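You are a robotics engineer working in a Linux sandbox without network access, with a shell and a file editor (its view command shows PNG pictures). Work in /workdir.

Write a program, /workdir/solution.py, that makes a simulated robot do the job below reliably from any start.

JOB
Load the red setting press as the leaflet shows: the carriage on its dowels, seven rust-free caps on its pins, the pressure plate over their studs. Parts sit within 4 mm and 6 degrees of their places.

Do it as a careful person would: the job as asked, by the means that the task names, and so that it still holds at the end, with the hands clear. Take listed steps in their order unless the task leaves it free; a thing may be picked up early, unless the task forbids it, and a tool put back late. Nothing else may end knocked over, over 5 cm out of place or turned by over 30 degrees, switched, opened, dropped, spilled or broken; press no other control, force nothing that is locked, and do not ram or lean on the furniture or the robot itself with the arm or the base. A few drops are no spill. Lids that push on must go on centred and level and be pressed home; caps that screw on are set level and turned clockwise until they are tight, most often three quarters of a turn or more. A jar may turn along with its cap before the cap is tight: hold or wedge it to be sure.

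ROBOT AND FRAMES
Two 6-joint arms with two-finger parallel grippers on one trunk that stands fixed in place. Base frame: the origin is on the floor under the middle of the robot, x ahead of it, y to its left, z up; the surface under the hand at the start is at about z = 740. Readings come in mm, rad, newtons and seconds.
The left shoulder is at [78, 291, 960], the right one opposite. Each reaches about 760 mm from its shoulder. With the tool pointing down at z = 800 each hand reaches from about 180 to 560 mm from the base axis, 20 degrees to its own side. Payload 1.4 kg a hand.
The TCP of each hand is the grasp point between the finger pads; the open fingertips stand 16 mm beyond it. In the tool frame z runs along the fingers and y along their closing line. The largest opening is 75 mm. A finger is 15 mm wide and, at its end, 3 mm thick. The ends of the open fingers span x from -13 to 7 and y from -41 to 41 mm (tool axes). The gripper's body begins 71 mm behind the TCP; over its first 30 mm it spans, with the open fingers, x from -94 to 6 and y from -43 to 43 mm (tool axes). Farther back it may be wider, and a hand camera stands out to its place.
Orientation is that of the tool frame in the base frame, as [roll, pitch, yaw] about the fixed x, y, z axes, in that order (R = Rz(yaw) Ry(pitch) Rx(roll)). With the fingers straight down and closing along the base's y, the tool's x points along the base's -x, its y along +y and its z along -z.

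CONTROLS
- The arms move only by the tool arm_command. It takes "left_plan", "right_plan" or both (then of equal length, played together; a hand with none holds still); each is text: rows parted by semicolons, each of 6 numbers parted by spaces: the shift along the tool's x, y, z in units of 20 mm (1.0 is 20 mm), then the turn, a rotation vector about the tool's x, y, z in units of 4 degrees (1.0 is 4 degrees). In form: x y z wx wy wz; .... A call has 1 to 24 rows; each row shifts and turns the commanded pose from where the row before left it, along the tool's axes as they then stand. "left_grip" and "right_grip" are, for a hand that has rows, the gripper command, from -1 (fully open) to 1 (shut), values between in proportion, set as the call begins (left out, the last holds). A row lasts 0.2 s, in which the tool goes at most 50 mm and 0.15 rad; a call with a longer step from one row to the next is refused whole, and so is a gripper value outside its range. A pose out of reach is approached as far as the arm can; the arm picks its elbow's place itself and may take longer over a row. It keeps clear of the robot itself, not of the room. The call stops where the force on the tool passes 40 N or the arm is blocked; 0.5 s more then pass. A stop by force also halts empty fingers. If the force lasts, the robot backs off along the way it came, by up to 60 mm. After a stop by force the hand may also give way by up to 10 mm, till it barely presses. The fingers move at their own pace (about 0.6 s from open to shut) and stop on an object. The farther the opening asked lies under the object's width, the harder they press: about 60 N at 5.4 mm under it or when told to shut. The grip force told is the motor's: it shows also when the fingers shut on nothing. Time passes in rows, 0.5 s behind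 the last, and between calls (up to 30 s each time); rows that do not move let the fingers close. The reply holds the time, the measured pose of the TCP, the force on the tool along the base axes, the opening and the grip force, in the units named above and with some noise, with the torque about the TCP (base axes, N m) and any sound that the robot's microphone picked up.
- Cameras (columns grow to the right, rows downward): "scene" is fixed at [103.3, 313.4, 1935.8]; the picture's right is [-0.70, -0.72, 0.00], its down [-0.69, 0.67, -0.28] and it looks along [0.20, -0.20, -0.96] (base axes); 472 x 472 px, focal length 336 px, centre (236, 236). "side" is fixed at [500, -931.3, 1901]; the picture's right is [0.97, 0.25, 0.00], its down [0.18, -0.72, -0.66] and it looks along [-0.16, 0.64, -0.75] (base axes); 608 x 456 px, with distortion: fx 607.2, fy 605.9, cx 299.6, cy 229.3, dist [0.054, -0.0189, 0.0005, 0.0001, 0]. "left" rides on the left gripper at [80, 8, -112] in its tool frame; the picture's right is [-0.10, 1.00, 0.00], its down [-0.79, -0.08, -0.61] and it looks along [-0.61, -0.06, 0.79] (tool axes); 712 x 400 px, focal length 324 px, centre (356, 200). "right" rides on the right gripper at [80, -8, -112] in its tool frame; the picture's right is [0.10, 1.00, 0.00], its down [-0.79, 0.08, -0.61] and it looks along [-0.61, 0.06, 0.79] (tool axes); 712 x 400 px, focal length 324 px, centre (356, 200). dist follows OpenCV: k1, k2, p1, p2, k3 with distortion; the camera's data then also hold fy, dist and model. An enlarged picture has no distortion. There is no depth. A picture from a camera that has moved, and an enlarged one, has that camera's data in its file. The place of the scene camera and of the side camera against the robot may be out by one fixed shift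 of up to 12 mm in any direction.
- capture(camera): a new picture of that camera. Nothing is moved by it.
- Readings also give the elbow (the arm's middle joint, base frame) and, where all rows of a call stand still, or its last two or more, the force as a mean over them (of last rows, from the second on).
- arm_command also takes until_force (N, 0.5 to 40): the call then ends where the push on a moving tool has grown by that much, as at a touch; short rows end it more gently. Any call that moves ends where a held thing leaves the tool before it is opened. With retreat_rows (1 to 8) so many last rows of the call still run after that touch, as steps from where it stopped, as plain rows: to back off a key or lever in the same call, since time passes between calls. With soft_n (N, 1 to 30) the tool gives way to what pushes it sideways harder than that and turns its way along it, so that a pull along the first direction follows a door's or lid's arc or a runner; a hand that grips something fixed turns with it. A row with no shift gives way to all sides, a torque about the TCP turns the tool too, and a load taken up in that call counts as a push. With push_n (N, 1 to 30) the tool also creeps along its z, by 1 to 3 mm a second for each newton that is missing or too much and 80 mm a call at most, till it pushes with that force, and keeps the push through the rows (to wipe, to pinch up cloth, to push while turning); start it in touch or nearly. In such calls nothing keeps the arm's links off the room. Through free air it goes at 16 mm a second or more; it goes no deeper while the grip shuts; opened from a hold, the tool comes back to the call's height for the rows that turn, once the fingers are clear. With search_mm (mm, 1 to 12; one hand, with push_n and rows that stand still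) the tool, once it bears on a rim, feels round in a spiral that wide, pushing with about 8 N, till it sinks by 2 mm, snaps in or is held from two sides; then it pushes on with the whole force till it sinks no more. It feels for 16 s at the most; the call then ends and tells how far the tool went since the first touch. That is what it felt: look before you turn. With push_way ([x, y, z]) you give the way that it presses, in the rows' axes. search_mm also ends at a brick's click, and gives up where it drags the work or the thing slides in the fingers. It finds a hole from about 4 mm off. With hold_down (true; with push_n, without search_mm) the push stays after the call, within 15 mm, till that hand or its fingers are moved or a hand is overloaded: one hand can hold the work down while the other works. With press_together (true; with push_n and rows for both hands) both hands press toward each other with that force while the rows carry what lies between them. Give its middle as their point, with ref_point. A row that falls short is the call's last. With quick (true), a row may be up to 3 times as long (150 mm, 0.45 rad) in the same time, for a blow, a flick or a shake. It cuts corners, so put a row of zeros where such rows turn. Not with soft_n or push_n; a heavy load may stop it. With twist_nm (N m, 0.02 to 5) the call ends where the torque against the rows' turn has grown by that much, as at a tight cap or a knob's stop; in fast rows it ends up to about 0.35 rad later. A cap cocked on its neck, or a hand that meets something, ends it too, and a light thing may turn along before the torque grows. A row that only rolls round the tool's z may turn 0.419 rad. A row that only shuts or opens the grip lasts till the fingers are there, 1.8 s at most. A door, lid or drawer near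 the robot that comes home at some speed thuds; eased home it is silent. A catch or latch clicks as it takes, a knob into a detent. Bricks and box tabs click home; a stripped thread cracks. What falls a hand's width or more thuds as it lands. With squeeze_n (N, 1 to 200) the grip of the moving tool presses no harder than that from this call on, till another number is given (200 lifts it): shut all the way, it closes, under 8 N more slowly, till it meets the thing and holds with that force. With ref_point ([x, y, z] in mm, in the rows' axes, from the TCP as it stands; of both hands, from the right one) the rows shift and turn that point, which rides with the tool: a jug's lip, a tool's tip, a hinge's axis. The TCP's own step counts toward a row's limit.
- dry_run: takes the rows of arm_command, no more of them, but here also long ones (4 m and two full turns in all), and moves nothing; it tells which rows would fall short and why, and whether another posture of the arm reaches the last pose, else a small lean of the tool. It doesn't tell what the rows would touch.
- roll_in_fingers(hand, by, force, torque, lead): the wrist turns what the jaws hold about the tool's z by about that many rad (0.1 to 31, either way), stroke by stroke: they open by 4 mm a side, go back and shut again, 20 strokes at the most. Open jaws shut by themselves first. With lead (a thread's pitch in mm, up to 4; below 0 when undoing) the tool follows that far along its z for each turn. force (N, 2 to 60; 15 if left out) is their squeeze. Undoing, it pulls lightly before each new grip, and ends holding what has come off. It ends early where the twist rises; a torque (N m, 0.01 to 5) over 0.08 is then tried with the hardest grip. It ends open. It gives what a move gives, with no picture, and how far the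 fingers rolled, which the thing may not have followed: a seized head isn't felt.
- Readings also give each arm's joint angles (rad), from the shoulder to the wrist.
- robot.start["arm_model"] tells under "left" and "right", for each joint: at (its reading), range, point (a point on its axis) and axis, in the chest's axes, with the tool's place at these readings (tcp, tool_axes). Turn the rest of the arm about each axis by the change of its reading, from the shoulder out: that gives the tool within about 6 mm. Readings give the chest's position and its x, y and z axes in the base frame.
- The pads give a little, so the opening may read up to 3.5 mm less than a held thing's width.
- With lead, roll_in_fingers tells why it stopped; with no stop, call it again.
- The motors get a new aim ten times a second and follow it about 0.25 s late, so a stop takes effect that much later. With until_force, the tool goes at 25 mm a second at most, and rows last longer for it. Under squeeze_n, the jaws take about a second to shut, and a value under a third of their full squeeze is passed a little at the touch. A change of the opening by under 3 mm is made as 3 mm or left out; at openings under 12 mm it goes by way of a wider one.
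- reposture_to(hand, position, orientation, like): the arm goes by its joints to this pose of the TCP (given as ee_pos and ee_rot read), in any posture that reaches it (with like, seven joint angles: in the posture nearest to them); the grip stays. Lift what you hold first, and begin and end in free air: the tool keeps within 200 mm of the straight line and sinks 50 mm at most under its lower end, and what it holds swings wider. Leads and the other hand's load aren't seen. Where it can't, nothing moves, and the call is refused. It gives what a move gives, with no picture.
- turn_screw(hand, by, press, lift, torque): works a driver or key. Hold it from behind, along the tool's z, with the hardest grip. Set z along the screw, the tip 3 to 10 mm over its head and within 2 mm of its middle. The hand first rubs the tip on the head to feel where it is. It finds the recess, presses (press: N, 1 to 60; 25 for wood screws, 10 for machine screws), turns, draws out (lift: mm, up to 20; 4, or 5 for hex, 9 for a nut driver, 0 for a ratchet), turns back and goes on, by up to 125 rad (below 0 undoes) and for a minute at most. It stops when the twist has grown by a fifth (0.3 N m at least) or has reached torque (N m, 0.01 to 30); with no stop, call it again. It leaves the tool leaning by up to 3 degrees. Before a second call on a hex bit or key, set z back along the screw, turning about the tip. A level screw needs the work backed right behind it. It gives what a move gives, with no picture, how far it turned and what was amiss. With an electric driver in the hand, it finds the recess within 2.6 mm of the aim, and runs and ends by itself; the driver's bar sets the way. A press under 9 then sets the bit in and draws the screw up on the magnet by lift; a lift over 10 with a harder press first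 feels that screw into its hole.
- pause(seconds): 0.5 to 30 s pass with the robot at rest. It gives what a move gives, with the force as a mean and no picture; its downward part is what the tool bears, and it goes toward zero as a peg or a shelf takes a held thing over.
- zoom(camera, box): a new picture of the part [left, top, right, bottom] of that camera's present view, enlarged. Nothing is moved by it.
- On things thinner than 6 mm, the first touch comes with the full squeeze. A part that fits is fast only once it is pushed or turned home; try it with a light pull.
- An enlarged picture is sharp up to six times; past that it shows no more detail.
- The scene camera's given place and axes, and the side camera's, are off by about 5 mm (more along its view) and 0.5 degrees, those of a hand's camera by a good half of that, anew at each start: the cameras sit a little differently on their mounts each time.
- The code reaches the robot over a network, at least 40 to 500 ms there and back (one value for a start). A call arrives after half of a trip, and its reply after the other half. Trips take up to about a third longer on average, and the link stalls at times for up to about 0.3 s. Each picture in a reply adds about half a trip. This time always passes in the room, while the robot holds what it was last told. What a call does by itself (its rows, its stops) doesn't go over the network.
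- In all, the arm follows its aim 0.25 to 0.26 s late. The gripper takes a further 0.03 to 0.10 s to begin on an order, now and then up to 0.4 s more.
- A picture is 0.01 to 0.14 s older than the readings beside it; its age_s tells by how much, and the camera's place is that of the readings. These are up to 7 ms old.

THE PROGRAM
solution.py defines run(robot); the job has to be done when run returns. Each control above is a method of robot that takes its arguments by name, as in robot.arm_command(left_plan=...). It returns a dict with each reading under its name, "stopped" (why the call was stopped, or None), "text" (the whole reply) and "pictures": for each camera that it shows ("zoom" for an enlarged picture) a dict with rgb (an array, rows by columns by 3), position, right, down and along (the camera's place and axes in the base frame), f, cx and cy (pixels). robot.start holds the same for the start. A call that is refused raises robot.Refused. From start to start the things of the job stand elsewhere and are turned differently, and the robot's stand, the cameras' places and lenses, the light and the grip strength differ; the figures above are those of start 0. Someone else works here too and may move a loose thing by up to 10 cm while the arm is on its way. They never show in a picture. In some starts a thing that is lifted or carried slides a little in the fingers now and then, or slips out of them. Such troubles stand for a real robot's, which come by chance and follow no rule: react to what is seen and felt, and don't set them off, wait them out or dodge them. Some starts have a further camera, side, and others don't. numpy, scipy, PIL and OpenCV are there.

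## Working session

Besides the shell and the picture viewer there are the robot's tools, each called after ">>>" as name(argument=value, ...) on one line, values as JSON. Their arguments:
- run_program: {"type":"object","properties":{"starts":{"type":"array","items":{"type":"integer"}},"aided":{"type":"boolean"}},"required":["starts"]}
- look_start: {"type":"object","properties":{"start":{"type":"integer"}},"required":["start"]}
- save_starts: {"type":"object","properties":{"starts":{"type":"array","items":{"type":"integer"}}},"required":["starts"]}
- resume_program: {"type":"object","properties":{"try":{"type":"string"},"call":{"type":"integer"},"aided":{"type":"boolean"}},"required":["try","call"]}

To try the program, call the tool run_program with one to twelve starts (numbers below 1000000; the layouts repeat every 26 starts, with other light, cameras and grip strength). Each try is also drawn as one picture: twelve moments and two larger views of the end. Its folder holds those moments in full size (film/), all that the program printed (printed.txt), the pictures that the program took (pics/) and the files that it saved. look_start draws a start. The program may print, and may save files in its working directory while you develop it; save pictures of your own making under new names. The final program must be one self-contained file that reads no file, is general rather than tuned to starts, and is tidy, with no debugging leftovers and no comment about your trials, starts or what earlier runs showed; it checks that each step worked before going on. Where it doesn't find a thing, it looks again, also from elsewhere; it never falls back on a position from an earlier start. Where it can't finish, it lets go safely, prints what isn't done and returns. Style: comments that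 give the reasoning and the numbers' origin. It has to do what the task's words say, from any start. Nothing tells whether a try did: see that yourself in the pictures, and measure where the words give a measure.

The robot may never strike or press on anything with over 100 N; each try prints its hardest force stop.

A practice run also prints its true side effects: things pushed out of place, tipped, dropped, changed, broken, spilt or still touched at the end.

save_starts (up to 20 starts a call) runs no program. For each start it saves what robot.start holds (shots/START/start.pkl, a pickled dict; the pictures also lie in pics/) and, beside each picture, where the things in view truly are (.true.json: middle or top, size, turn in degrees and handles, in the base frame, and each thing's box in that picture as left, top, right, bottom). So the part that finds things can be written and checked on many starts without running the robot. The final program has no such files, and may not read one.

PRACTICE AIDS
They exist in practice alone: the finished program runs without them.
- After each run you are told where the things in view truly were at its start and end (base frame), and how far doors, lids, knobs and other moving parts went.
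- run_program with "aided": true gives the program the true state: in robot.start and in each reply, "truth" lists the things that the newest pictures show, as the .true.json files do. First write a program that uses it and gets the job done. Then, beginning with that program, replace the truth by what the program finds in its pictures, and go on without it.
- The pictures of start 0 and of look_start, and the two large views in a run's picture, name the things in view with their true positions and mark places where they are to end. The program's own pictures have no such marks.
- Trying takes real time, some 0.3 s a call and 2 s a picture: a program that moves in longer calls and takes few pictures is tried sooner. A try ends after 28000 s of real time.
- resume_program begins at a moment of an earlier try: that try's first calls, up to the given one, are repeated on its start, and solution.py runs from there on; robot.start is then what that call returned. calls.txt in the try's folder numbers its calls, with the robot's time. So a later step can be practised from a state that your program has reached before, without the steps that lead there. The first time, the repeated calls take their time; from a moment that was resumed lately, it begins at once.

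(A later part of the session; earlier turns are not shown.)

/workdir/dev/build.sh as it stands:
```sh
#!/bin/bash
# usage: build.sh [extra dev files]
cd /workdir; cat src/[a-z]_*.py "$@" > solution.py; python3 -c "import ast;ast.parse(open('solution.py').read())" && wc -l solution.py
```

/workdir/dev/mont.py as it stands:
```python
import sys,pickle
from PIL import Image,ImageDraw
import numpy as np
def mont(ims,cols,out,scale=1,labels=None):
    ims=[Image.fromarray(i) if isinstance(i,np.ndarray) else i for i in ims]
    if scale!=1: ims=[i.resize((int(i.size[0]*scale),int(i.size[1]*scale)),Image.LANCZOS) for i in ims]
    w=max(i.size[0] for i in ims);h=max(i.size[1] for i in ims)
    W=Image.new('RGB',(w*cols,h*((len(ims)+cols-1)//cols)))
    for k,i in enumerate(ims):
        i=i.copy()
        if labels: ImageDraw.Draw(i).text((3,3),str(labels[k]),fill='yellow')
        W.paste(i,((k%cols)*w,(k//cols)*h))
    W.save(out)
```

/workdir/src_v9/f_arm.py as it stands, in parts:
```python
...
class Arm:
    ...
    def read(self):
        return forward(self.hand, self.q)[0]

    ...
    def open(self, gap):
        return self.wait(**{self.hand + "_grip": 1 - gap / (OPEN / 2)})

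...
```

>>> run_program(starts=[1000,1001,1002,1003,1004,1005,1006,1007,1008,1009,1010,1011], aided=false)

```text
start 1000: the program ran to its end; ended at 820 s after 428 calls; force stops 0; side effects: none; picture: runs/036_start1000/film.png
truly, at the start (base frame, mm): setting carriage middle [414.0, 392.0, 769.0], turned -4.0 degrees; blue datum cap middle [585.0, -325.0, 779.0], turned -69.0 degrees; olive trial cap middle [345.0, -55.0, 779.0], turned 41.0 degrees; bright trial cap middle [522.0, -351.0, 779.0], turned -89.0 degrees; olive trial cap middle [467.0, -230.0, 785.0], turned -89.0 degrees; bright trial cap middle [517.0, -89.0, 779.0], turned 112.0 degrees; olive trial cap middle [394.0, -315.0, 779.0], turned -118.0 degrees; bright trial cap middle [713.0, -121.0, 779.0], turned -109.0 degrees; pressure plate middle [610.0, 357.0, 758.0], turned -74.0 degrees; laundry crate middle [500.0, -645.0, 775.0], turned -90.0 degrees; corroded trial cap middle [466.0, -167.0, 785.0], turned -89.0 degrees; trial tray middle [498.0, -198.0, 755.0], turned -89.0 degrees
truly, at the end (base frame, mm): setting carriage middle [505.0, 80.0, 803.0], turned -90.0 degrees; blue datum cap middle [505.0, 79.0, 826.0], turned -49.0 degrees; olive trial cap middle [547.0, 105.0, 826.0], turned 90.0 degrees; bright trial cap middle [548.0, 54.0, 826.0], turned -100.0 degrees; olive trial cap middle [504.0, 30.0, 826.0], turned -108.0 degrees; bright trial cap middle [507.0, 129.0, 826.0], turned 49.0 degrees; olive trial cap middle [461.0, 104.0, 826.0], turned -7.0 degrees; bright trial cap middle [462.0, 55.0, 826.0], turned -120.0 degrees; pressure plate middle [505.0, 79.0, 867.0], turned -90.0 degrees
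The press is loaded.

start 1001: the program ran to its end; ended at 1007 s after 475 calls; force stops 0; side effects: none; picture: runs/036_start1001/film.png
truly, at the start (base frame, mm): setting carriage middle [373.0, 337.0, 769.0], turned -93.0 degrees; blue datum cap middle [679.0, -231.0, 779.0], turned -2.0 degrees; olive trial cap middle [271.0, -262.0, 779.0], turned -114.0 degrees; bright trial cap middle [481.0, -418.0, 779.0], turned -89.0 degrees; olive trial cap middle [635.0, -423.0, 779.0], turned 130.0 degrees; bright trial cap middle [452.0, -192.0, 779.0], turned -84.0 degrees; olive trial cap middle [292.0, -185.0, 779.0], turned -5.0 degrees; bright trial cap middle [331.0, -25.0, 779.0], turned 134.0 degrees; pressure plate middle [560.0, 283.0, 758.0], turned 123.0 degrees; corroded trial cap middle [408.0, -263.0, 785.0], turned -90.0 degrees; trial tray middle [440.0, -295.0, 755.0], turned -90.0 degrees
truly, at the end (base frame, mm): setting carriage middle [455.0, -20.0, 803.0], turned -90.0 degrees; blue datum cap middle [455.0, -21.0, 826.0], turned -3.0 degrees; olive trial cap middle [413.0, 6.0, 826.0], turned -106.0 degrees; bright trial cap middle [498.0, -44.0, 826.0], turned -41.0 degrees; olive trial cap middle [454.0, -69.0, 826.0], turned -171.0 degrees; bright trial cap middle [412.0, -47.0, 826.0], turned -175.0 degrees; olive trial cap middle [498.0, 6.0, 826.0], turned 34.0 degrees; bright trial cap middle [455.0, 29.0, 826.0], turned 143.0 degrees; pressure plate middle [456.0, -20.0, 867.0], turned 90.0 degrees
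The press is loaded.

start 1002: the program ran to its end; ended at 1299 s after 603 calls; force stops 0; side effects: none; picture: runs/036_start1002/film.png
truly, at the start (base frame, mm): setting carriage middle [413.0, 333.0, 769.0], turned 62.0 degrees; blue datum cap middle [747.0, -216.0, 779.0], turned 105.0 degrees; olive trial cap middle [464.0, -419.0, 779.0], turned -102.0 degrees; bright trial cap middle [345.0, -145.0, 779.0], turned -117.0 degrees; olive trial cap middle [347.0, -9.0, 779.0], turned -77.0 degrees; bright trial cap middle [539.0, -153.0, 779.0], turned 51.0 degrees; olive trial cap middle [426.0, -358.0, 779.0], turned -102.0 degrees; bright trial cap middle [728.0, -153.0, 779.0], turned -66.0 degrees; pressure plate middle [622.0, 327.0, 758.0], turned -155.0 degrees; corroded trial cap middle [459.0, -213.0, 785.0], turned -90.0 degrees; trial tray middle [490.0, -245.0, 755.0], turned -90.0 degrees; laundry crate middle [500.0, -695.0, 775.0], turned -90.0 degrees
truly, at the end (base frame, mm): setting carriage middle [505.0, 30.0, 803.0], turned -90.0 degrees; olive trial cap middle [461.0, 53.0, 826.0], turned 65.0 degrees; bright trial cap middle [505.0, 80.0, 826.0], turned -163.0 degrees; olive trial cap middle [548.0, 56.0, 826.0], turned -28.0 degrees; bright trial cap middle [548.0, 5.0, 826.0], turned 15.0 degrees; olive trial cap middle [505.0, -22.0, 826.0], turned -16.0 degrees; bright trial cap middle [463.0, 4.0, 826.0], turned 116.0 degrees; pressure plate middle [505.0, 29.0, 867.0], turned 151.0 degrees
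The press is loaded.

start 1003: the program ran to its end; ended at 774 s after 393 calls; force stops 0; side effects: none; picture: runs/036_start1003/film.png
truly, at the start (base frame, mm): setting carriage middle [346.0, 330.0, 769.0], turned -56.0 degrees; blue datum cap middle [297.0, -133.0, 779.0], turned 19.0 degrees; olive trial cap middle [270.0, -300.0, 779.0], turned -152.0 degrees; bright trial cap middle [688.0, -248.0, 779.0], turned 173.0 degrees; olive trial cap middle [296.0, 59.0, 779.0], turned 105.0 degrees; bright trial cap middle [277.0, -43.0, 779.0], turned -169.0 degrees; olive trial cap middle [652.0, -322.0, 779.0], turned -167.0 degrees; bright trial cap middle [529.0, -357.0, 779.0], turned 153.0 degrees; pressure plate middle [554.0, 332.0, 758.0], turned 159.0 degrees; corroded trial cap middle [409.0, -213.0, 785.0], turned -90.0 degrees; trial tray middle [440.0, -245.0, 755.0], turned -90.0 degrees; laundry crate middle [450.0, -695.0, 775.0], turned -90.0 degrees
truly, at the end (base frame, mm): setting carriage middle [455.0, 30.0, 803.0], turned -90.0 degrees; blue datum cap middle [454.0, 31.0, 826.0], turned 59.0 degrees; olive trial cap middle [412.0, 53.0, 826.0], turned -12.0 degrees; bright trial cap middle [412.0, 5.0, 826.0], turned 173.0 degrees; olive trial cap middle [499.0, 55.0, 826.0], turned -175.0 degrees; bright trial cap middle [497.0, 4.0, 826.0], turned -99.0 degrees; olive trial cap middle [454.0, -21.0, 826.0], turned -107.0 degrees; bright trial cap middle [455.0, 79.0, 826.0], turned 174.0 degrees; pressure plate middle [455.0, 29.0, 867.0], turned 90.0 degrees
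The press is loaded.

start 1004: the program ran to its end; ended at 845 s after 428 calls; force stops 0; side effects: none; picture: runs/036_start1004/film.png
truly, at the start (base frame, mm): setting carriage middle [409.0, 284.0, 769.0], turned 121.0 degrees; blue datum cap middle [717.0, -200.0, 779.0], turned 13.0 degrees; olive trial cap middle [353.0, -4.0, 779.0], turned 59.0 degrees; bright trial cap middle [396.0, -276.0, 785.0], turned -90.0 degrees; olive trial cap middle [634.0, -152.0, 779.0], turned 133.0 degrees; bright trial cap middle [377.0, -103.0, 779.0], turned 154.0 degrees; olive trial cap middle [443.0, -407.0, 779.0], turned 23.0 degrees; bright trial cap middle [479.0, -347.0, 779.0], turned -176.0 degrees; pressure plate middle [616.0, 296.0, 758.0], turned 2.0 degrees; corroded trial cap middle [459.0, -213.0, 785.0], turned -90.0 degrees; trial tray middle [490.0, -245.0, 755.0], turned -90.0 degrees
truly, at the end (base frame, mm): setting carriage middle [506.0, 30.0, 803.0], turned -90.0 degrees; olive trial cap middle [548.0, 54.0, 826.0], turned 120.0 degrees; bright trial cap middle [462.0, 4.0, 826.0], turned 1.0 degrees; olive trial cap middle [462.0, 54.0, 826.0], turned 84.0 degrees; bright trial cap middle [548.0, 4.0, 826.0], turned 134.0 degrees; olive trial cap middle [505.0, -20.0, 826.0], turned 23.0 degrees; bright trial cap middle [504.0, 79.0, 826.0], turned 175.0 degrees; pressure plate middle [504.0, 28.0, 867.0], turned -30.0 degrees
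The press is loaded.

start 1005: the program ran to its end; ended at 2362 s after 764 calls; force stops 0; side effects: none; picture: runs/036_start1005/film.png
truly, at the start (base frame, mm): setting carriage middle [614.0, 40.0, 769.0], turned 41.0 degrees; blue datum cap middle [333.0, -663.0, 779.0], turned -61.0 degrees; olive trial cap middle [322.0, -123.0, 779.0], turned -28.0 degrees; bright trial cap middle [223.0, -279.0, 779.0], turned -164.0 degrees; olive trial cap middle [462.0, -596.0, 779.0], turned -75.0 degrees; bright trial cap middle [146.0, -515.0, 779.0], turned -179.0 degrees; olive trial cap middle [212.0, -593.0, 779.0], turned -12.0 degrees; bright trial cap middle [60.0, -469.0, 779.0], turned 57.0 degrees; pressure plate middle [737.0, -101.0, 758.0], turned 124.0 degrees; corroded trial cap middle [244.0, -405.0, 785.0], turned -135.0 degrees; trial tray middle [244.0, -449.0, 755.0], turned -135.0 degrees; laundry crate middle [-67.0, -774.0, 775.0], turned -135.0 degrees; two-way radio middle [403.0, -856.0, 832.0], turned -150.0 degrees
truly, at the end (base frame, mm): setting carriage middle [450.0, -265.0, 803.0], turned -135.0 degrees; blue datum cap middle [450.0, -266.0, 826.0], turned 112.0 degrees; olive trial cap middle [436.0, -217.0, 826.0], turned -117.0 degrees; bright trial cap middle [256.0, -322.0, 758.0], turned -134.0 degrees; olive trial cap middle [496.0, -278.0, 826.0], turned -24.0 degrees; bright trial cap middle [462.0, -313.0, 826.0], turned 157.0 degrees; olive trial cap middle [413.0, -300.0, 826.0], turned 102.0 degrees; bright trial cap middle [485.0, -230.0, 826.0], turned -108.0 degrees; pressure plate middle [737.0, -101.0, 758.0], turned 124.0 degrees; laundry crate middle [-67.0, -774.0, 775.0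], turned -135.0 degrees; corroded trial cap middle [245.0, -400.0, 785.0], turned -134.0 degrees; trial tray middle [246.0, -444.0, 755.0], turned -134.0 degrees
Stopped: no such cap is to be seen within reach. Not in place: the bright cap of pin 4, the pressure plate.

start 1006: the program ran to its end; ended at 807 s after 400 calls; force stops 0; side effects: none; picture: runs/036_start1006/film.png
truly, at the start (base frame, mm): setting carriage middle [317.0, 518.0, 769.0], turned 66.0 degrees; blue datum cap middle [687.0, 37.0, 779.0], turned 47.0 degrees; olive trial cap middle [338.0, 53.0, 779.0], turned 68.0 degrees; bright trial cap middle [225.0, -69.0, 779.0], turned -55.0 degrees; olive trial cap middle [523.0, 54.0, 779.0], turned -98.0 degrees; bright trial cap middle [257.0, -157.0, 779.0], turned 37.0 degrees; olive trial cap middle [257.0, 160.0, 779.0], turned 83.0 degrees; bright trial cap middle [228.0, 59.0, 779.0], turned 7.0 degrees; pressure plate middle [522.0, 500.0, 758.0], turned 22.0 degrees; corroded trial cap middle [359.0, -13.0, 785.0], turned -90.0 degrees; trial tray middle [390.0, -45.0, 755.0], turned -90.0 degrees
truly, at the end (base frame, mm): setting carriage middle [405.0, 230.0, 803.0], turned -90.0 degrees; blue datum cap middle [405.0, 229.0, 826.0], turned 57.0 degrees; olive trial cap middle [404.0, 180.0, 826.0], turned 30.0 degrees; bright trial cap middle [405.0, 281.0, 826.0], turned -8.0 degrees; olive trial cap middle [361.0, 254.0, 826.0], turned -117.0 degrees; bright trial cap middle [449.0, 204.0, 826.0], turned 90.0 degrees; olive trial cap middle [448.0, 256.0, 826.0], turned -156.0 degrees; bright trial cap middle [361.0, 205.0, 826.0], turned -3.0 degrees; pressure plate middle [405.0, 230.0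, 867.0], turned -30.0 degrees
The press is loaded.

start 1007: the program ran to its end; ended at 731 s after 390 calls; force stops 0; side effects: none; picture: runs/036_start1007/film.png
truly, at the start (base frame, mm): setting carriage middle [373.0, 290.0, 769.0], turned -73.0 degrees; blue datum cap middle [349.0, -414.0, 779.0], turned -164.0 degrees; olive trial cap middle [300.0, -63.0, 779.0], turned 66.0 degrees; bright trial cap middle [296.0, -158.0, 779.0], turned 16.0 degrees; olive trial cap middle [628.0, -375.0, 779.0], turned 34.0 degrees; bright trial cap middle [280.0, -381.0, 779.0], turned 89.0 degrees; olive trial cap middle [500.0, -421.0, 779.0], turned -49.0 degrees; bright trial cap middle [656.0, -223.0, 779.0], turned -119.0 degrees; pressure plate middle [549.0, 259.0, 758.0], turned 89.0 degrees; corroded trial cap middle [409.0, -263.0, 785.0], turned -90.0 degrees; trial tray middle [440.0, -295.0, 755.0], turned -90.0 degrees; laundry crate middle [450.0, -745.0, 775.0], turned -90.0 degrees
truly, at the end (base frame, mm): setting carriage middle [455.0, -20.0, 803.0], turned -90.0 degrees; blue datum cap middle [454.0, -21.0, 826.0], turned -43.0 degrees; olive trial cap middle [497.0, 5.0, 826.0], turned 117.0 degrees; bright trial cap middle [498.0, -46.0, 826.0], turned -63.0 degrees; olive trial cap middle [411.0, 4.0, 826.0], turned 84.0 degrees; bright trial cap middle [454.0, 29.0, 826.0], turned -130.0 degrees; olive trial cap middle [455.0, -71.0, 826.0], turned -2.0 degrees; bright trial cap middle [412.0, -45.0, 826.0], turned -170.0 degrees; pressure plate middle [455.0, -20.0, 867.0], turned 31.0 degrees
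The press is loaded.

start 1008: the program ran to its end; ended at 984 s after 510 calls; force stops 0; side effects: none; picture: runs/036_start1008/film.png
truly, at the start (base frame, mm): setting carriage middle [348.0, 533.0, 769.0], turned 53.0 degrees; blue datum cap middle [613.0, -209.0, 779.0], turned -24.0 degrees; olive trial cap middle [294.0, 252.0, 779.0], turned -156.0 degrees; bright trial cap middle [431.0, -204.0, 779.0], turned 133.0 degrees; olive trial cap middle [642.0, -37.0, 779.0], turned -137.0 degrees; bright trial cap middle [295.0, 110.0, 779.0], turned 159.0 degrees; olive trial cap middle [360.0, -254.0, 779.0], turned -25.0 degrees; bright trial cap middle [690.0, -118.0, 779.0], turned 81.0 degrees; pressure plate middle [567.0, 501.0, 758.0], turned -48.0 degrees; laundry crate middle [450.0, -545.0, 775.0], turned -90.0 degrees; corroded trial cap middle [408.0, -63.0, 785.0], turned -90.0 degrees; trial tray middle [440.0, -95.0, 755.0], turned -90.0 degrees
truly, at the end (base frame, mm): setting carriage middle [455.0, 179.0, 803.0], turned -90.0 degrees; blue datum cap middle [454.0, 179.0, 826.0], turned 5.0 degrees; olive trial cap middle [497.0, 204.0, 826.0], turned -66.0 degrees; bright trial cap middle [455.0, 229.0, 826.0], turned 133.0 degrees; olive trial cap middle [410.0, 203.0, 826.0], turned -99.0 degrees; bright trial cap middle [498.0, 156.0, 826.0], turned -112.0 degrees; olive trial cap middle [454.0, 128.0, 826.0], turned 95.0 degrees; bright trial cap middle [410.0, 154.0, 826.0], turned 110.0 degrees; pressure plate middle [455.0, 178.0, 867.0], turned -90.0 degrees
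The press is loaded.

start 1009: the program ran to its end; ended at 729 s after 360 calls; force stops 0; side effects: none; picture: runs/036_start1009/film.png
truly, at the start (base frame, mm): setting carriage middle [325.0, 556.0, 769.0], turned -6.0 degrees; blue datum cap middle [325.0, -135.0, 779.0], turned 50.0 degrees; olive trial cap middle [420.0, 103.0, 779.0], turned -150.0 degrees; bright trial cap middle [331.0, 304.0, 779.0], turned -114.0 degrees; olive trial cap middle [299.0, 239.0, 779.0], turned 100.0 degrees; bright trial cap middle [623.0, 19.0, 779.0], turned 75.0 degrees; olive trial cap middle [535.0, 111.0, 779.0], turned -11.0 degrees; bright trial cap middle [508.0, -130.0, 779.0], turned -135.0 degrees; pressure plate middle [577.0, 534.0, 758.0], turned -99.0 degrees; laundry crate middle [450.0, -445.0, 775.0], turned -90.0 degrees; trial tray middle [440.0, 5.0, 755.0], turned -90.0 degrees; corroded trial cap middle [408.0, 37.0, 785.0], turned -90.0 degrees
truly, at the end (base frame, mm): setting carriage middle [455.0, 280.0, 803.0], turned -90.0 degrees; blue datum cap middle [455.0, 280.0, 826.0], turned 108.0 degrees; olive trial cap middle [455.0, 228.0, 826.0], turned -160.0 degrees; bright trial cap middle [498.0, 255.0, 826.0], turned -45.0 degrees; olive trial cap middle [498.0, 305.0, 826.0], turned -160.0 degrees; bright trial cap middle [412.0, 256.0, 826.0], turned 145.0 degrees; olive trial cap middle [412.0, 304.0, 826.0], turned -11.0 degrees; bright trial cap middle [455.0, 329.0, 826.0], turned -146.0 degrees; pressure plate middle [455.0, 278.0, 867.0], turned -150.0 degrees
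The press is loaded.

start 1010: the program ran to its end; ended at 980 s after 437 calls; force stops 0; side effects: none; picture: runs/036_start1010/film.png
truly, at the start (base frame, mm): setting carriage middle [321.0, 349.0, 769.0], turned -73.0 degrees; blue datum cap middle [423.0, -332.0, 779.0], turned 95.0 degrees; olive trial cap middle [261.0, -162.0, 779.0], turned 30.0 degrees; bright trial cap middle [230.0, -61.0, 779.0], turned -64.0 degrees; olive trial cap middle [321.0, -390.0, 779.0], turned 108.0 degrees; bright trial cap middle [218.0, -314.0, 779.0], turned 145.0 degrees; olive trial cap middle [600.0, -217.0, 779.0], turned 53.0 degrees; bright trial cap middle [273.0, 7.0, 779.0], turned -151.0 degrees; pressure plate middle [543.0, 320.0, 758.0], turned -18.0 degrees; corroded trial cap middle [369.0, -214.0, 785.0], turned -89.0 degrees; trial tray middle [402.0, -244.0, 755.0], turned -89.0 degrees
truly, at the end (base frame, mm): setting carriage middle [406.0, 30.0, 803.0], turned -90.0 degrees; blue datum cap middle [404.0, 29.0, 826.0], turned -164.0 degrees; olive trial cap middle [447.0, 55.0, 826.0], turned 80.0 degrees; bright trial cap middle [405.0, 80.0, 826.0], turned 67.0 degrees; olive trial cap middle [361.0, 54.0, 826.0], turned -101.0 degrees; bright trial cap middle [362.0, 3.0, 826.0], turned -84.0 degrees; olive trial cap middle [405.0, -21.0, 826.0], turned 83.0 degrees; bright trial cap middle [448.0, 4.0, 826.0], turned 149.0 degrees; pressure plate middle [405.0, 28.0, 867.0], turned -90.0 degrees
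The press is loaded.

start 1011: the program ran to its end; ended at 861 s after 423 calls; force stops 0; side effects: none; picture: runs/036_start1011/film.png
truly, at the start (base frame, mm): setting carriage middle [271.0, 362.0, 769.0], turned 121.0 degrees; blue datum cap middle [365.0, -355.0, 779.0], turned -124.0 degrees; olive trial cap middle [211.0, -345.0, 779.0], turned 133.0 degrees; bright trial cap middle [278.0, -331.0, 779.0], turned -1.0 degrees; olive trial cap middle [231.0, -35.0, 779.0], turned -109.0 degrees; bright trial cap middle [201.0, 35.0, 779.0], turned 57.0 degrees; olive trial cap middle [520.0, -117.0, 779.0], turned -117.0 degrees; bright trial cap middle [564.0, -185.0, 779.0], turned -106.0 degrees; pressure plate middle [459.0, 441.0, 758.0], turned 4.0 degrees; laundry crate middle [350.0, -645.0, 775.0], turned -90.0 degrees; corroded trial cap middle [309.0, -163.0, 785.0], turned -90.0 degrees; trial tray middle [340.0, -195.0, 755.0], turned -90.0 degrees
truly, at the end (base frame, mm): setting carriage middle [355.0, 80.0, 803.0], turned -90.0 degrees; blue datum cap middle [356.0, 79.0, 826.0], turned -134.0 degrees; olive trial cap middle [311.0, 106.0, 826.0], turned -1.0 degrees; bright trial cap middle [357.0, 129.0, 826.0], turned -29.0 degrees; olive trial cap middle [398.0, 104.0, 826.0], turned 173.0 degrees; bright trial cap middle [314.0, 56.0, 826.0], turned -121.0 degrees; olive trial cap middle [355.0, 29.0, 826.0], turned -176.0 degrees; bright trial cap middle [400.0, 55.0, 826.0], turned -65.0 degrees; pressure plate middle [355.0, 79.0, 867.0], turned -91.0 degrees
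The press is loaded.
```

View /workdir/runs/036_start1005/film.png

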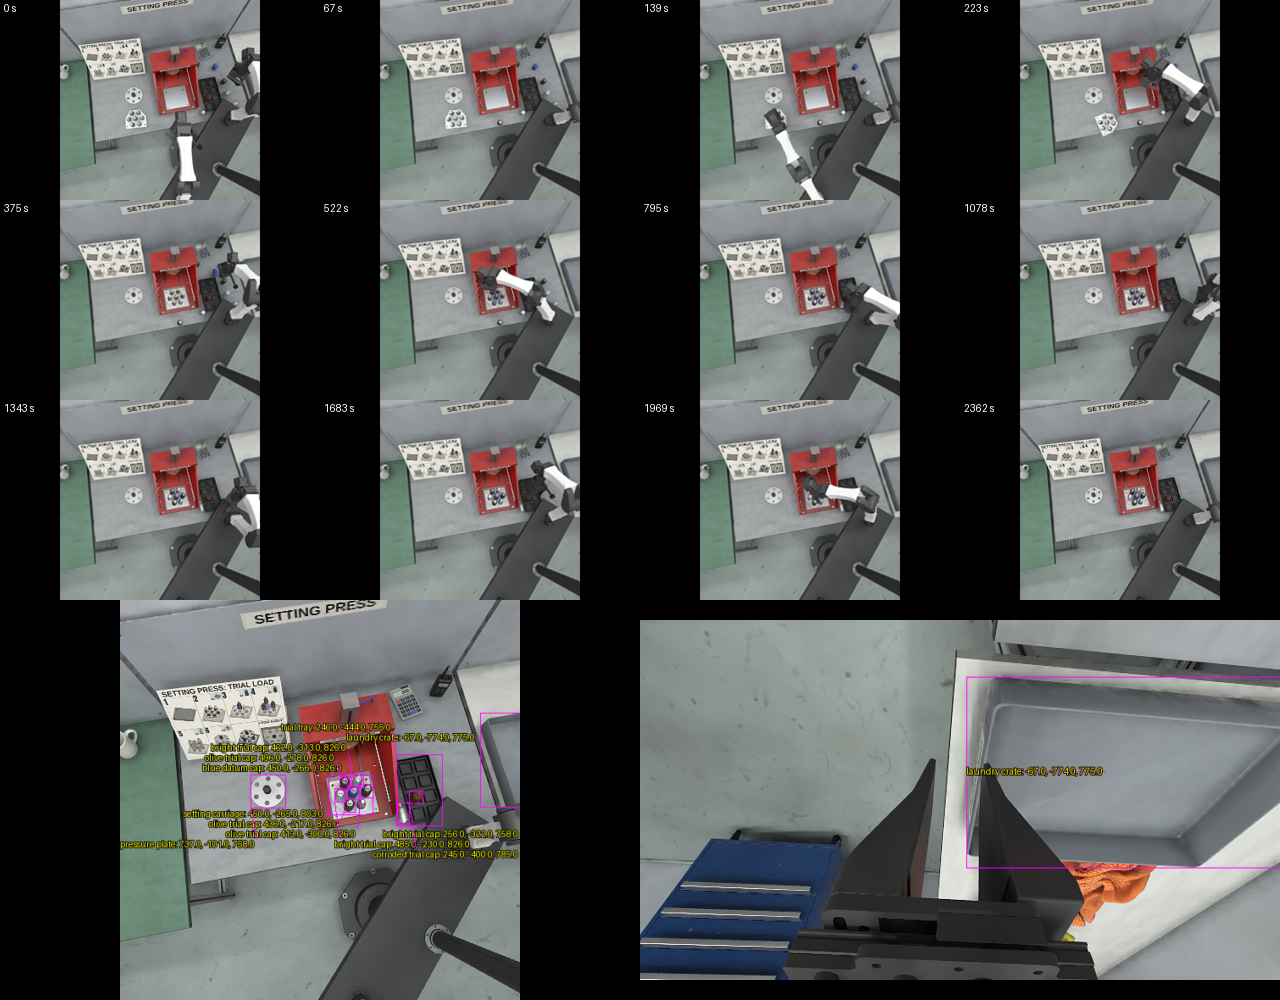

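```bash
cd /workdir; ls runs/036_start1005 runs/036_start1005/film; ls runs/036_start1005/pics | wc -l; head -c 600 runs/036_start1005/calls.txt; echo; grep -c "" runs/036_start1005/calls.txt; for d in runs/036_*; do echo $d $(grep -c "left the tool" $d/calls.txt) $(grep -ci "thud" $d/calls.txt); done
```

```text
runs/036_start1005:
calls.txt
film
film.png
pics
printed.txt
solution.py

runs/036_start1005/film:
00_0s.png
01_67s.png
02_139s.png
03_223s.png
04_375s.png
05_522s.png
06_795s.png
07_1078s.png
08_1343s.png
09_1683s.png
10_1969s.png
11_2362s.png
644
1 5.2 s arm_command
2 10.4 s arm_command
3 11.8 s arm_command
4 17.1 s arm_command
5 18.8 s arm_command
6 19.2 s capture
7 19.7 s zoom
8 23.5 s zoom
9 24.2 s zoom
10 24.7 s zoom
11 25.2 s zoom
12 25.7 s zoom
13 26.2 s zoom
14 26.7 s zoom
15 27.2 s zoom
16 27.8 s zoom
17 28.3 s zoom
18 28.8 s zoom
19 29.3 s zoom
20 29.8 s zoom
21 30.3 s zoom
22 30.8 s zoom
23 61.3 s zoom
24 62.5 s zoom
25 63.0 s zoom
26 63.5 s zoom
27 64.0 s zoom
28 64.5 s zoom
29 65.0 s zoom
30 65.5 s zoom
31 66.0 s zoom
32 66.6 s zoom
33 67.1 s zoom
34 67.7 s zoom
35 68.2 s zoom
36 68.7 s zoom
37 98.4 s arm_command
38 103.2 s
764
runs/036_start1000 0 0
runs/036_start1001 0 0
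runs/036_start1002 0 0
runs/036_start1003 0 0
runs/036_start1004 0 0
runs/036_start1005 0 0
runs/036_start1006 0 0
runs/036_start1007 0 0
runs/036_start1008 0 0
runs/036_start1009 0 0
runs/036_start1010 0 0
runs/036_start1011 0 0
```

```bash
cd /workdir; ls runs/036_start1005/pics | grep png | tr '\n' ' ' | cut -c1-5000; echo; awk '{printf "%s:%s:%s ", $1,$2,substr($4,1,1)}' runs/036_start1005/calls.txt | tr ' ' '\n' | sed -n '380,470p' | tr '\n' ' '
```

```text
000_left.png 000_right.png 000_scene.png 000_side.png 009_scene.png 010_zoom.png 011_zoom.png 012_zoom.png 014_zoom.png 015_zoom.png 016_zoom.png 017_zoom.png 018_zoom.png 019_zoom.png 020_zoom.png 021_zoom.png 022_zoom.png 023_zoom.png 025_zoom.png 026_zoom.png 027_zoom.png 028_zoom.png 030_zoom.png 031_zoom.png 032_zoom.png 033_zoom.png 034_zoom.png 035_zoom.png 036_zoom.png 037_zoom.png 038_zoom.png 040_zoom.png 041_zoom.png 042_zoom.png 043_zoom.png 049_left.png 052_left.png 055_left.png 059_left.png 063_left.png 065_left.png 070_left.png 074_left.png 078_left.png 080_left.png 083_left.png 096_right.png 099_right.png 102_right.png 107_right.png 112_right.png 116_right.png 121_right.png 126_right.png 129_right.png 134_right.png 147_right.png 151_right.png 154_right.png 157_right.png 160_right.png 166_right.png 169_right.png 172_right.png 174_right.png 176_right.png 185_right.png 188_right.png 191_right.png 193_right.png 198_right.png 202_right.png 207_right.png 210_right.png 214_right.png 219_right.png 225_right.png 230_right.png 233_right.png 235_right.png 239_right.png 243_right.png 247_right.png 250_right.png 253_right.png 257_right.png 263_right.png 266_right.png 268_right.png 271_right.png 275_right.png 281_right.png 284_right.png 286_right.png 291_right.png 296_right.png 305_right.png 308_right.png 312_right.png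 314_right.png 317_right.png 321_right.png 324_right.png 326_right.png 330_right.png 333_right.png 336_right.png 339_right.png 341_right.png 343_right.png 356_right.png 359_right.png 362_right.png 365_right.png 368_right.png 370_right.png 373_right.png 376_right.png 383_right.png 386_right.png 389_zoom.png 390_zoom.png 392_zoom.png 393_zoom.png 394_zoom.png 395_zoom.png 396_zoom.png 397_zoom.png 398_zoom.png 399_zoom.png 400_zoom.png 401_zoom.png 402_zoom.png 403_zoom.png 404_zoom.png 405_zoom.png 411_left.png 414_left.png 419_zoom.png 420_zoom.png 421_zoom.png 422_zoom.png 423_zoom.png 424_zoom.png 425_zoom.png 426_zoom.png 427_zoom.png 428_zoom.png 429_zoom.png 430_zoom.png 431_zoom.png 432_zoom.png 433_zoom.png 434_zoom.png 435_zoom.png 437_zoom.png 438_zoom.png 439_zoom.png 440_zoom.png 441_zoom.png 442_zoom.png 443_zoom.png 444_zoom.png 445_zoom.png 446_zoom.png 447_zoom.png 448_zoom.png 449_zoom.png 453_right.png 456_right.png 459_right.png 462_right.png 465_right.png 469_right.png 476_right.png 481_right.png 483_right.png 486_right.png 491_right.png 500_right.png 509_right.png 513_right.png 517_zoom.png 518_zoom.png 519_zoom.png 520_zoom.png 521_zoom.png 522_zoom.png 523_zoom.png 524_zoom.png 525_zoom.png 526_zoom.png 527_zoom.png 528_zoom.png 529_zoom.png 530_zoom.png 531_zoom.png 532_zoom.png 533_zoom.png 535_zoom.png 536_zoom.png 537_zoom.png 538_zoom.png 539_zoom.png 540_zoom.png 541_zoom.png 542_zoom.png 543_zoom.png 544_zoom.png 545_zoom.png 546_zoom.png 547_zoom.png 551_right.png 555_right.png 559_right.png 563_right.png 566_right.png 570_right.png 572_right.png 575_right.png 578_right.png 582_right.png 585_right.png 588_right.png 590_right.png 593_right.png 596_right.png 599_right.png 602_right.png 605_right.png 608_right.png 610_right.png 613_zoom.png 614_zoom.png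 615_zoom.png 616_zoom.png 617_zoom.png 618_zoom.png 619_zoom.png 620_zoom.png 621_zoom.png 622_zoom.png 623_zoom.png 624_zoom.png 625_zoom.png 626_zoom.png 627_zoom.png 628_zoom.png 634_left.png 637_left.png 642_zoom.png 643_zoom.png 644_zoom.png 645_zoom.png 646_zoom.png 647_zoom.png 648_zoom.png 649_zoom.png 650_zoom.png 651_zoom.png 652_zoom.png 653_zoom.png 654_zoom.png 655_zoom.png 656_zoom.png 657_zoom.png 658_zoom.png 659_zoom.png 660_zoom.png 661_zoom.png 662_zoom.png 663_zoom.png 664_zoom.png 665_zoom.png 666_zoom.png 667_zoom.png 668_zoom.png 669_zoom.png 670_zoom.png 671_zoom.png 675_right.png 677_right.png 681_right.png 684_right.png 686_right.png 688_right.png 692_right.png 695_right.png 698_right.png 701_right.png 704_right.png 708_right.png 710_right.png 712_right.png 715_right.png 717_right.png 719_right.png 721_right.png 724_right.png 728_right.png 732_right.png 736_right.png 738_right.png 741_right.png 743_right.png 745_right.png 747_right.png 750_right.png 753_right.png 756_right.png 759_right.png 763_right.png 771_left.png 779_right.png 782_right.png 790_left.png 798_right.png 801_right.png 810_left.png 818_right.png 821_right.png 823_right.png 

380:922.8:z 381:923.3:z 382:923.9:z 383:924.3:z 384:924.8:z 385:925.4:z 386:925.9:z 387:926.4:z 388:927.0:z 389:927.5:z 390:957.9:z 391:959.0:z 392:959.5:z 393:960.0:z 394:960.5:z 395:961.0:z 396:961.6:z 397:962.1:z 398:962.6:z 399:963.1:z 400:963.6:z 401:964.2:z 402:964.7:z 403:965.2:z 404:1000.6:a 405:1004.3:a 406:1005.7:a 407:1006.2:c 408:1022.8:a 409:1023.2:c 410:1041.5:a 411:1042.9:a 412:1043.2:c 413:1056.3:a 414:1057.9:a 415:1058.2:c 416:1062.3:a 417:1064.4:a 418:1064.7:c 419:1067.5:a 420:1069.8:a 421:1071.3:a 422:1071.6:c 423:1074.3:a 424:1075.8:a 425:1078.0:a 426:1080.7:a 427:1082.2:a 428:1082.7:c 429:1090.8:a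 430:1096.0:a 431:1097.5:a 432:1098.9:a 433:1099.2:c 434:1103.9:a 435:1104.2:c 436:1108.8:a 437:1110.2:a 438:1110.6:c 439:1113.5:a 440:1114.9:a 441:1116.4:a 442:1117.9:a 443:1118.2:c 444:1121.4:a 445:1122.8:a 446:1124.3:a 447:1125.8:a 448:1127.2:a 449:1128.7:a 450:1130.2:a 451:1131.7:a 452:1132.0:c 453:1135.0:a 454:1136.5:a 455:1138.0:a 456:1139.4:a 457:1140.9:a 458:1142.4:a 459:1144.4:a 460:1144.8:c 461:1148.0:a 462:1153.8:a 463:1155.2:a 464:1155.6:c 465:1162.9:a 466:1168.0:a 467:1169.5:a 468:1169.9:z 469:1171.0:z 470:1171.5:z 
```

```bash
cd /workdir; cat > /tmp/m.py <<'EOF'
import sys,cv2,glob,numpy as np
exec(open('/workdir/dev/mont.py').read())
d=sys.argv[1];ns=sys.argv[3:]
ims=[cv2.imread(glob.glob(f'{d}/pics/{int(n):03d}_*.png')[0])[...,::-1].copy() for n in ns]
ims=[cv2.resize(i,(int(i.shape[1]*270/i.shape[0]),270),interpolation=cv2.INTER_AREA) for i in ims]
mont(ims,int(sys.argv[2]),'/tmp/a.png',1,[int(n) for n in ns])
EOF
python3 /tmp/m.py runs/036_start1005 3 356 359 362 365 368 370 373 376 383 386 453 456
```

```text
(no output)
```

View /tmp/a.png

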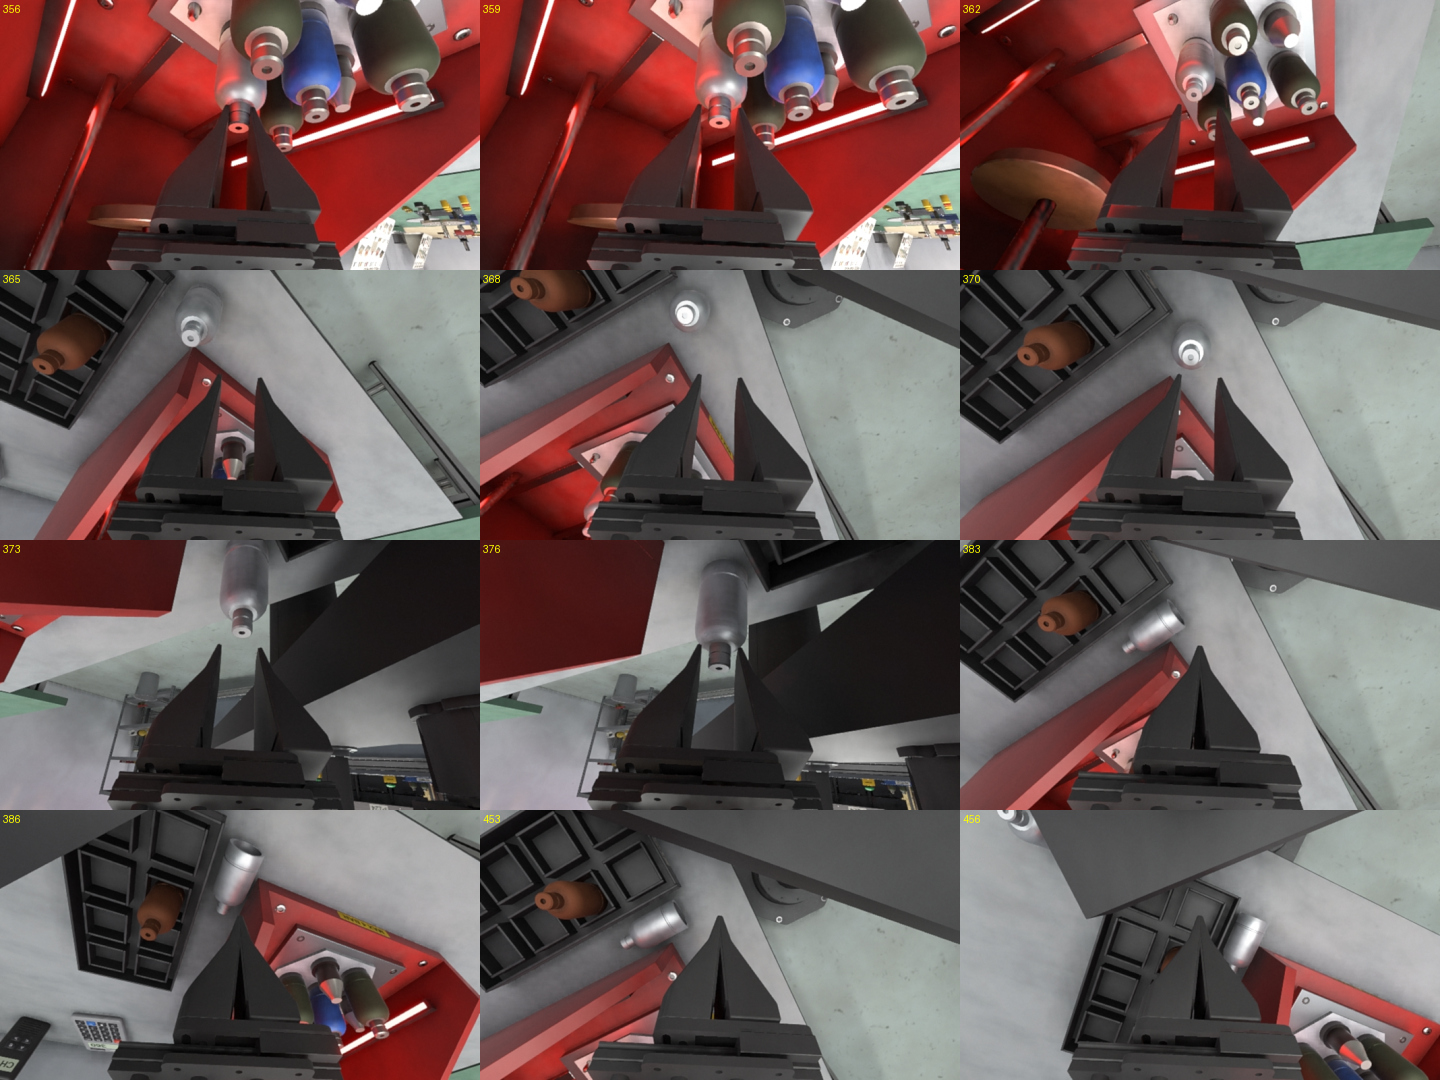

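```bash
cd /workdir; sed -n '338,352p' runs/036_start1005/calls.txt | tr '\n' ';'; echo; cat dev/layouts.py; cat dev/t_plan.py; cat dev/x_land.py; cat dev/x_drop.py; dev/build.sh dev/x_debug.py
```

```text
338 797.3 s arm_command;339 803.0 s arm_command;340 803.5 s capture;341 823.2 s arm_command;342 824.6 s arm_command;343 825.0 s capture;344 833.8 s arm_command;345 836.5 s arm_command;346 836.8 s zoom;347 837.9 s zoom;348 838.4 s zoom;349 839.0 s zoom;350 839.4 s zoom;351 840.0 s zoom;352 840.5 s zoom;
import json,numpy as np
def truth(s):
    T={}
    for c in ('scene','side','left','right'):
        for x in json.load(open(f'/workdir/shots/{s}/pics/000_{c}.true.json'))['things']:
            T[(x['name'],tuple(x['centre']))]=x
    return list(T.values())
def press(s):
    t=[x for x in truth(s) if x['name']=='trial tray'][0]
    yaw=0 if abs(t['yaw']+90)<5 else -np.pi/4
    R=np.array([[np.cos(yaw),-np.sin(yaw)],[np.sin(yaw),np.cos(yaw)]])
    c=np.array(t['centre'][:2])
    if yaw==0: c=np.array([round((c[0]-40)/50)*50+40,round((c[1]-5)/50)*50+5])
    return c+R@[20,275],yaw
if __name__=='__main__':
  L,Rr=np.array([60,300]),np.array([60,-300])
  for s in range(26):
    b,yaw=press(s);T=truth(s);R=np.array([[np.cos(yaw),-np.sin(yaw)],[np.sin(yaw),np.cos(yaw)]])
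    d=lambda p:f"{np.linalg.norm(p[:2]-L):.0f}/{np.linalg.norm(p[:2]-Rr):.0f}"
    g=lambda n:[np.array(x['centre']) for x in T if n in x['name'] and 'corr' not in x['name']]
    print(s,b.round(),'bed',d(b),'car',d(g('carriage')[0]),'pl',d(g('plate')[0]),'caps',' '.join(d(p) for p in g('cap')))
  import matplotlib
exec(open('/workdir/dev/env.py').read())
def make(s):
    class R: start=pickle.load(open(f'/workdir/shots/{s}/start.pkl','rb'))
    j=Job(R);w=j.world;T=truth(s);b,yaw=press(s)
    if yaw: b={7:np.array([404,-318]),17:np.array([468,-233])}[s]
    else: b=b+[-5,0]
    w.press=Thing(w.belief,'press',flat(*b,740,yaw));w.things.append(w.press);seen=set()
    for x in T:
        k=x['name'].split()[-1]
        if k in KINDS and (k,x['centre'][0]//4,x['centre'][1]//4) not in seen and not any(t.kind==k and np.linalg.norm(t.T[:2,3]-x['centre'][:2])<5 for t in w.things):
            t=Thing(w.belief,k,flat(*x['centre'][:2],x['foot_top_z'][0],(x['yaw']+90)*DEG));t.score=.9
            if k=='cap': t.votes={x['name'].split()[0].replace('corroded','rusty'):1}
            w.things.append(t)
    return j
def tl(T): return math.degrees(math.atan2(-T[2,0],-T[2,2]))
def sim(s):
    j=make(s);w=j.world;out=[];t0=time.time()
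    def do(kind,col,seat):
        txt=''
        for _ in range(3):
            th=[t for t in w.things if t.kind==kind and t.colour()==col and not t.seated]
            if not th: out.append('none');return
            P=[j.plan(t,seat) for t in th];i=int(np.argmin([p[0] for p in P]));c,a,H,G,goal=P[i];t=th[i]
            if a: txt+=f"{a.hand[0].upper()}{tl(t.T@G):.0f}:{c:.0f}"+('' if goal is seat else '>')
            if not np.isfinite(c): txt='INF'+str(apply(inv(w.press.T),t.T[:3,3])[:2].round().astype(int).tolist());goal=seat
            t.T=goal.world()
            if goal is seat: t.seated=True;out.append(txt);return t
    car=do('carriage',None,Seat(w.press,pose((0,0,BED)),18,LIFT))
    for col,pins in (("blue", (0,)), ("olive", (1, 5, 3)), ("bright", (6, 2, 4))):
        for p in pins: do('cap',col,Seat(car,pose((*PINS[p],COLLAR)),46,92.))
    do('plate',None,Seat(car,pose((0,0,COLLAR+CAP_SHOULDER)),15,40.))
    print(s,' '.join(out),f'{time.time()-t0:.0f}s',flush=True)
if __name__=='__main__':
    for s in map(int,sys.argv[1:]): sim(s)

# ---- test: the program's own fingers open a little above the seat (carriage, two caps, plate)
LAND={'carriage':1,'cap':2,'plate':1};_chk=Job.check_load
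def _land(s,a):
    t=a.load;seat=DBG.get('seat')
    if seat and seat.depth and LAND[t.kind] and not getattr(t,'dropped',0):
        d=(t.world()-seat.world())[:3,3]
        if np.linalg.norm(d[:2])<4 and d[2]<(56 if t.kind=='cap' and LAND['cap']==1 else 27):
            LAND[t.kind]-=1;t.dropped=1;log('TEST DROP',d);a.open(a.holds.opening);s.rise(a,50);a.open(0)
    return _chk(s,a)
Job.check_load=_land
_wrap(Job,'set_down',lambda s,a,seat:DBG.update(seat=seat))

# ---- forced test: the first two caps are dropped askew
DROPS=[2];_chk=Job.check_load
def _drop(s,a):
    t=a.load
    if t.kind=='cap' and DROPS[0] and not t.fallen() and not getattr(t,'dropped',0) and not DBG.get('cool'):
        DROPS[0]-=1;t.dropped=1;DBG['cool']=1;rng=np.random.default_rng(int(abs(a.read()[0,3])*10))
        for _ in range(30):
            ang=rng.uniform(0,6.3);T=nudge(a.tool(),np.r_[0,0,-rng.uniform(20,50),.45*np.cos(ang),.45*np.sin(ang),0])
            if slack(a,T)>.05 and clearance(a,s.world.room(a),[T],s.balls(a))[0]>8: break
        else: return _chk(s,a)
        log('FORCED DROP');a.go(T,3);a.open(40);a.open(0);s.rise(a,40)
    return _chk(s,a)
Job.check_load=_drop
_wrap(Job,'release',None,lambda s,r,a,seat: seat.depth and DBG.update(cool=0))
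2048 solution.py
```

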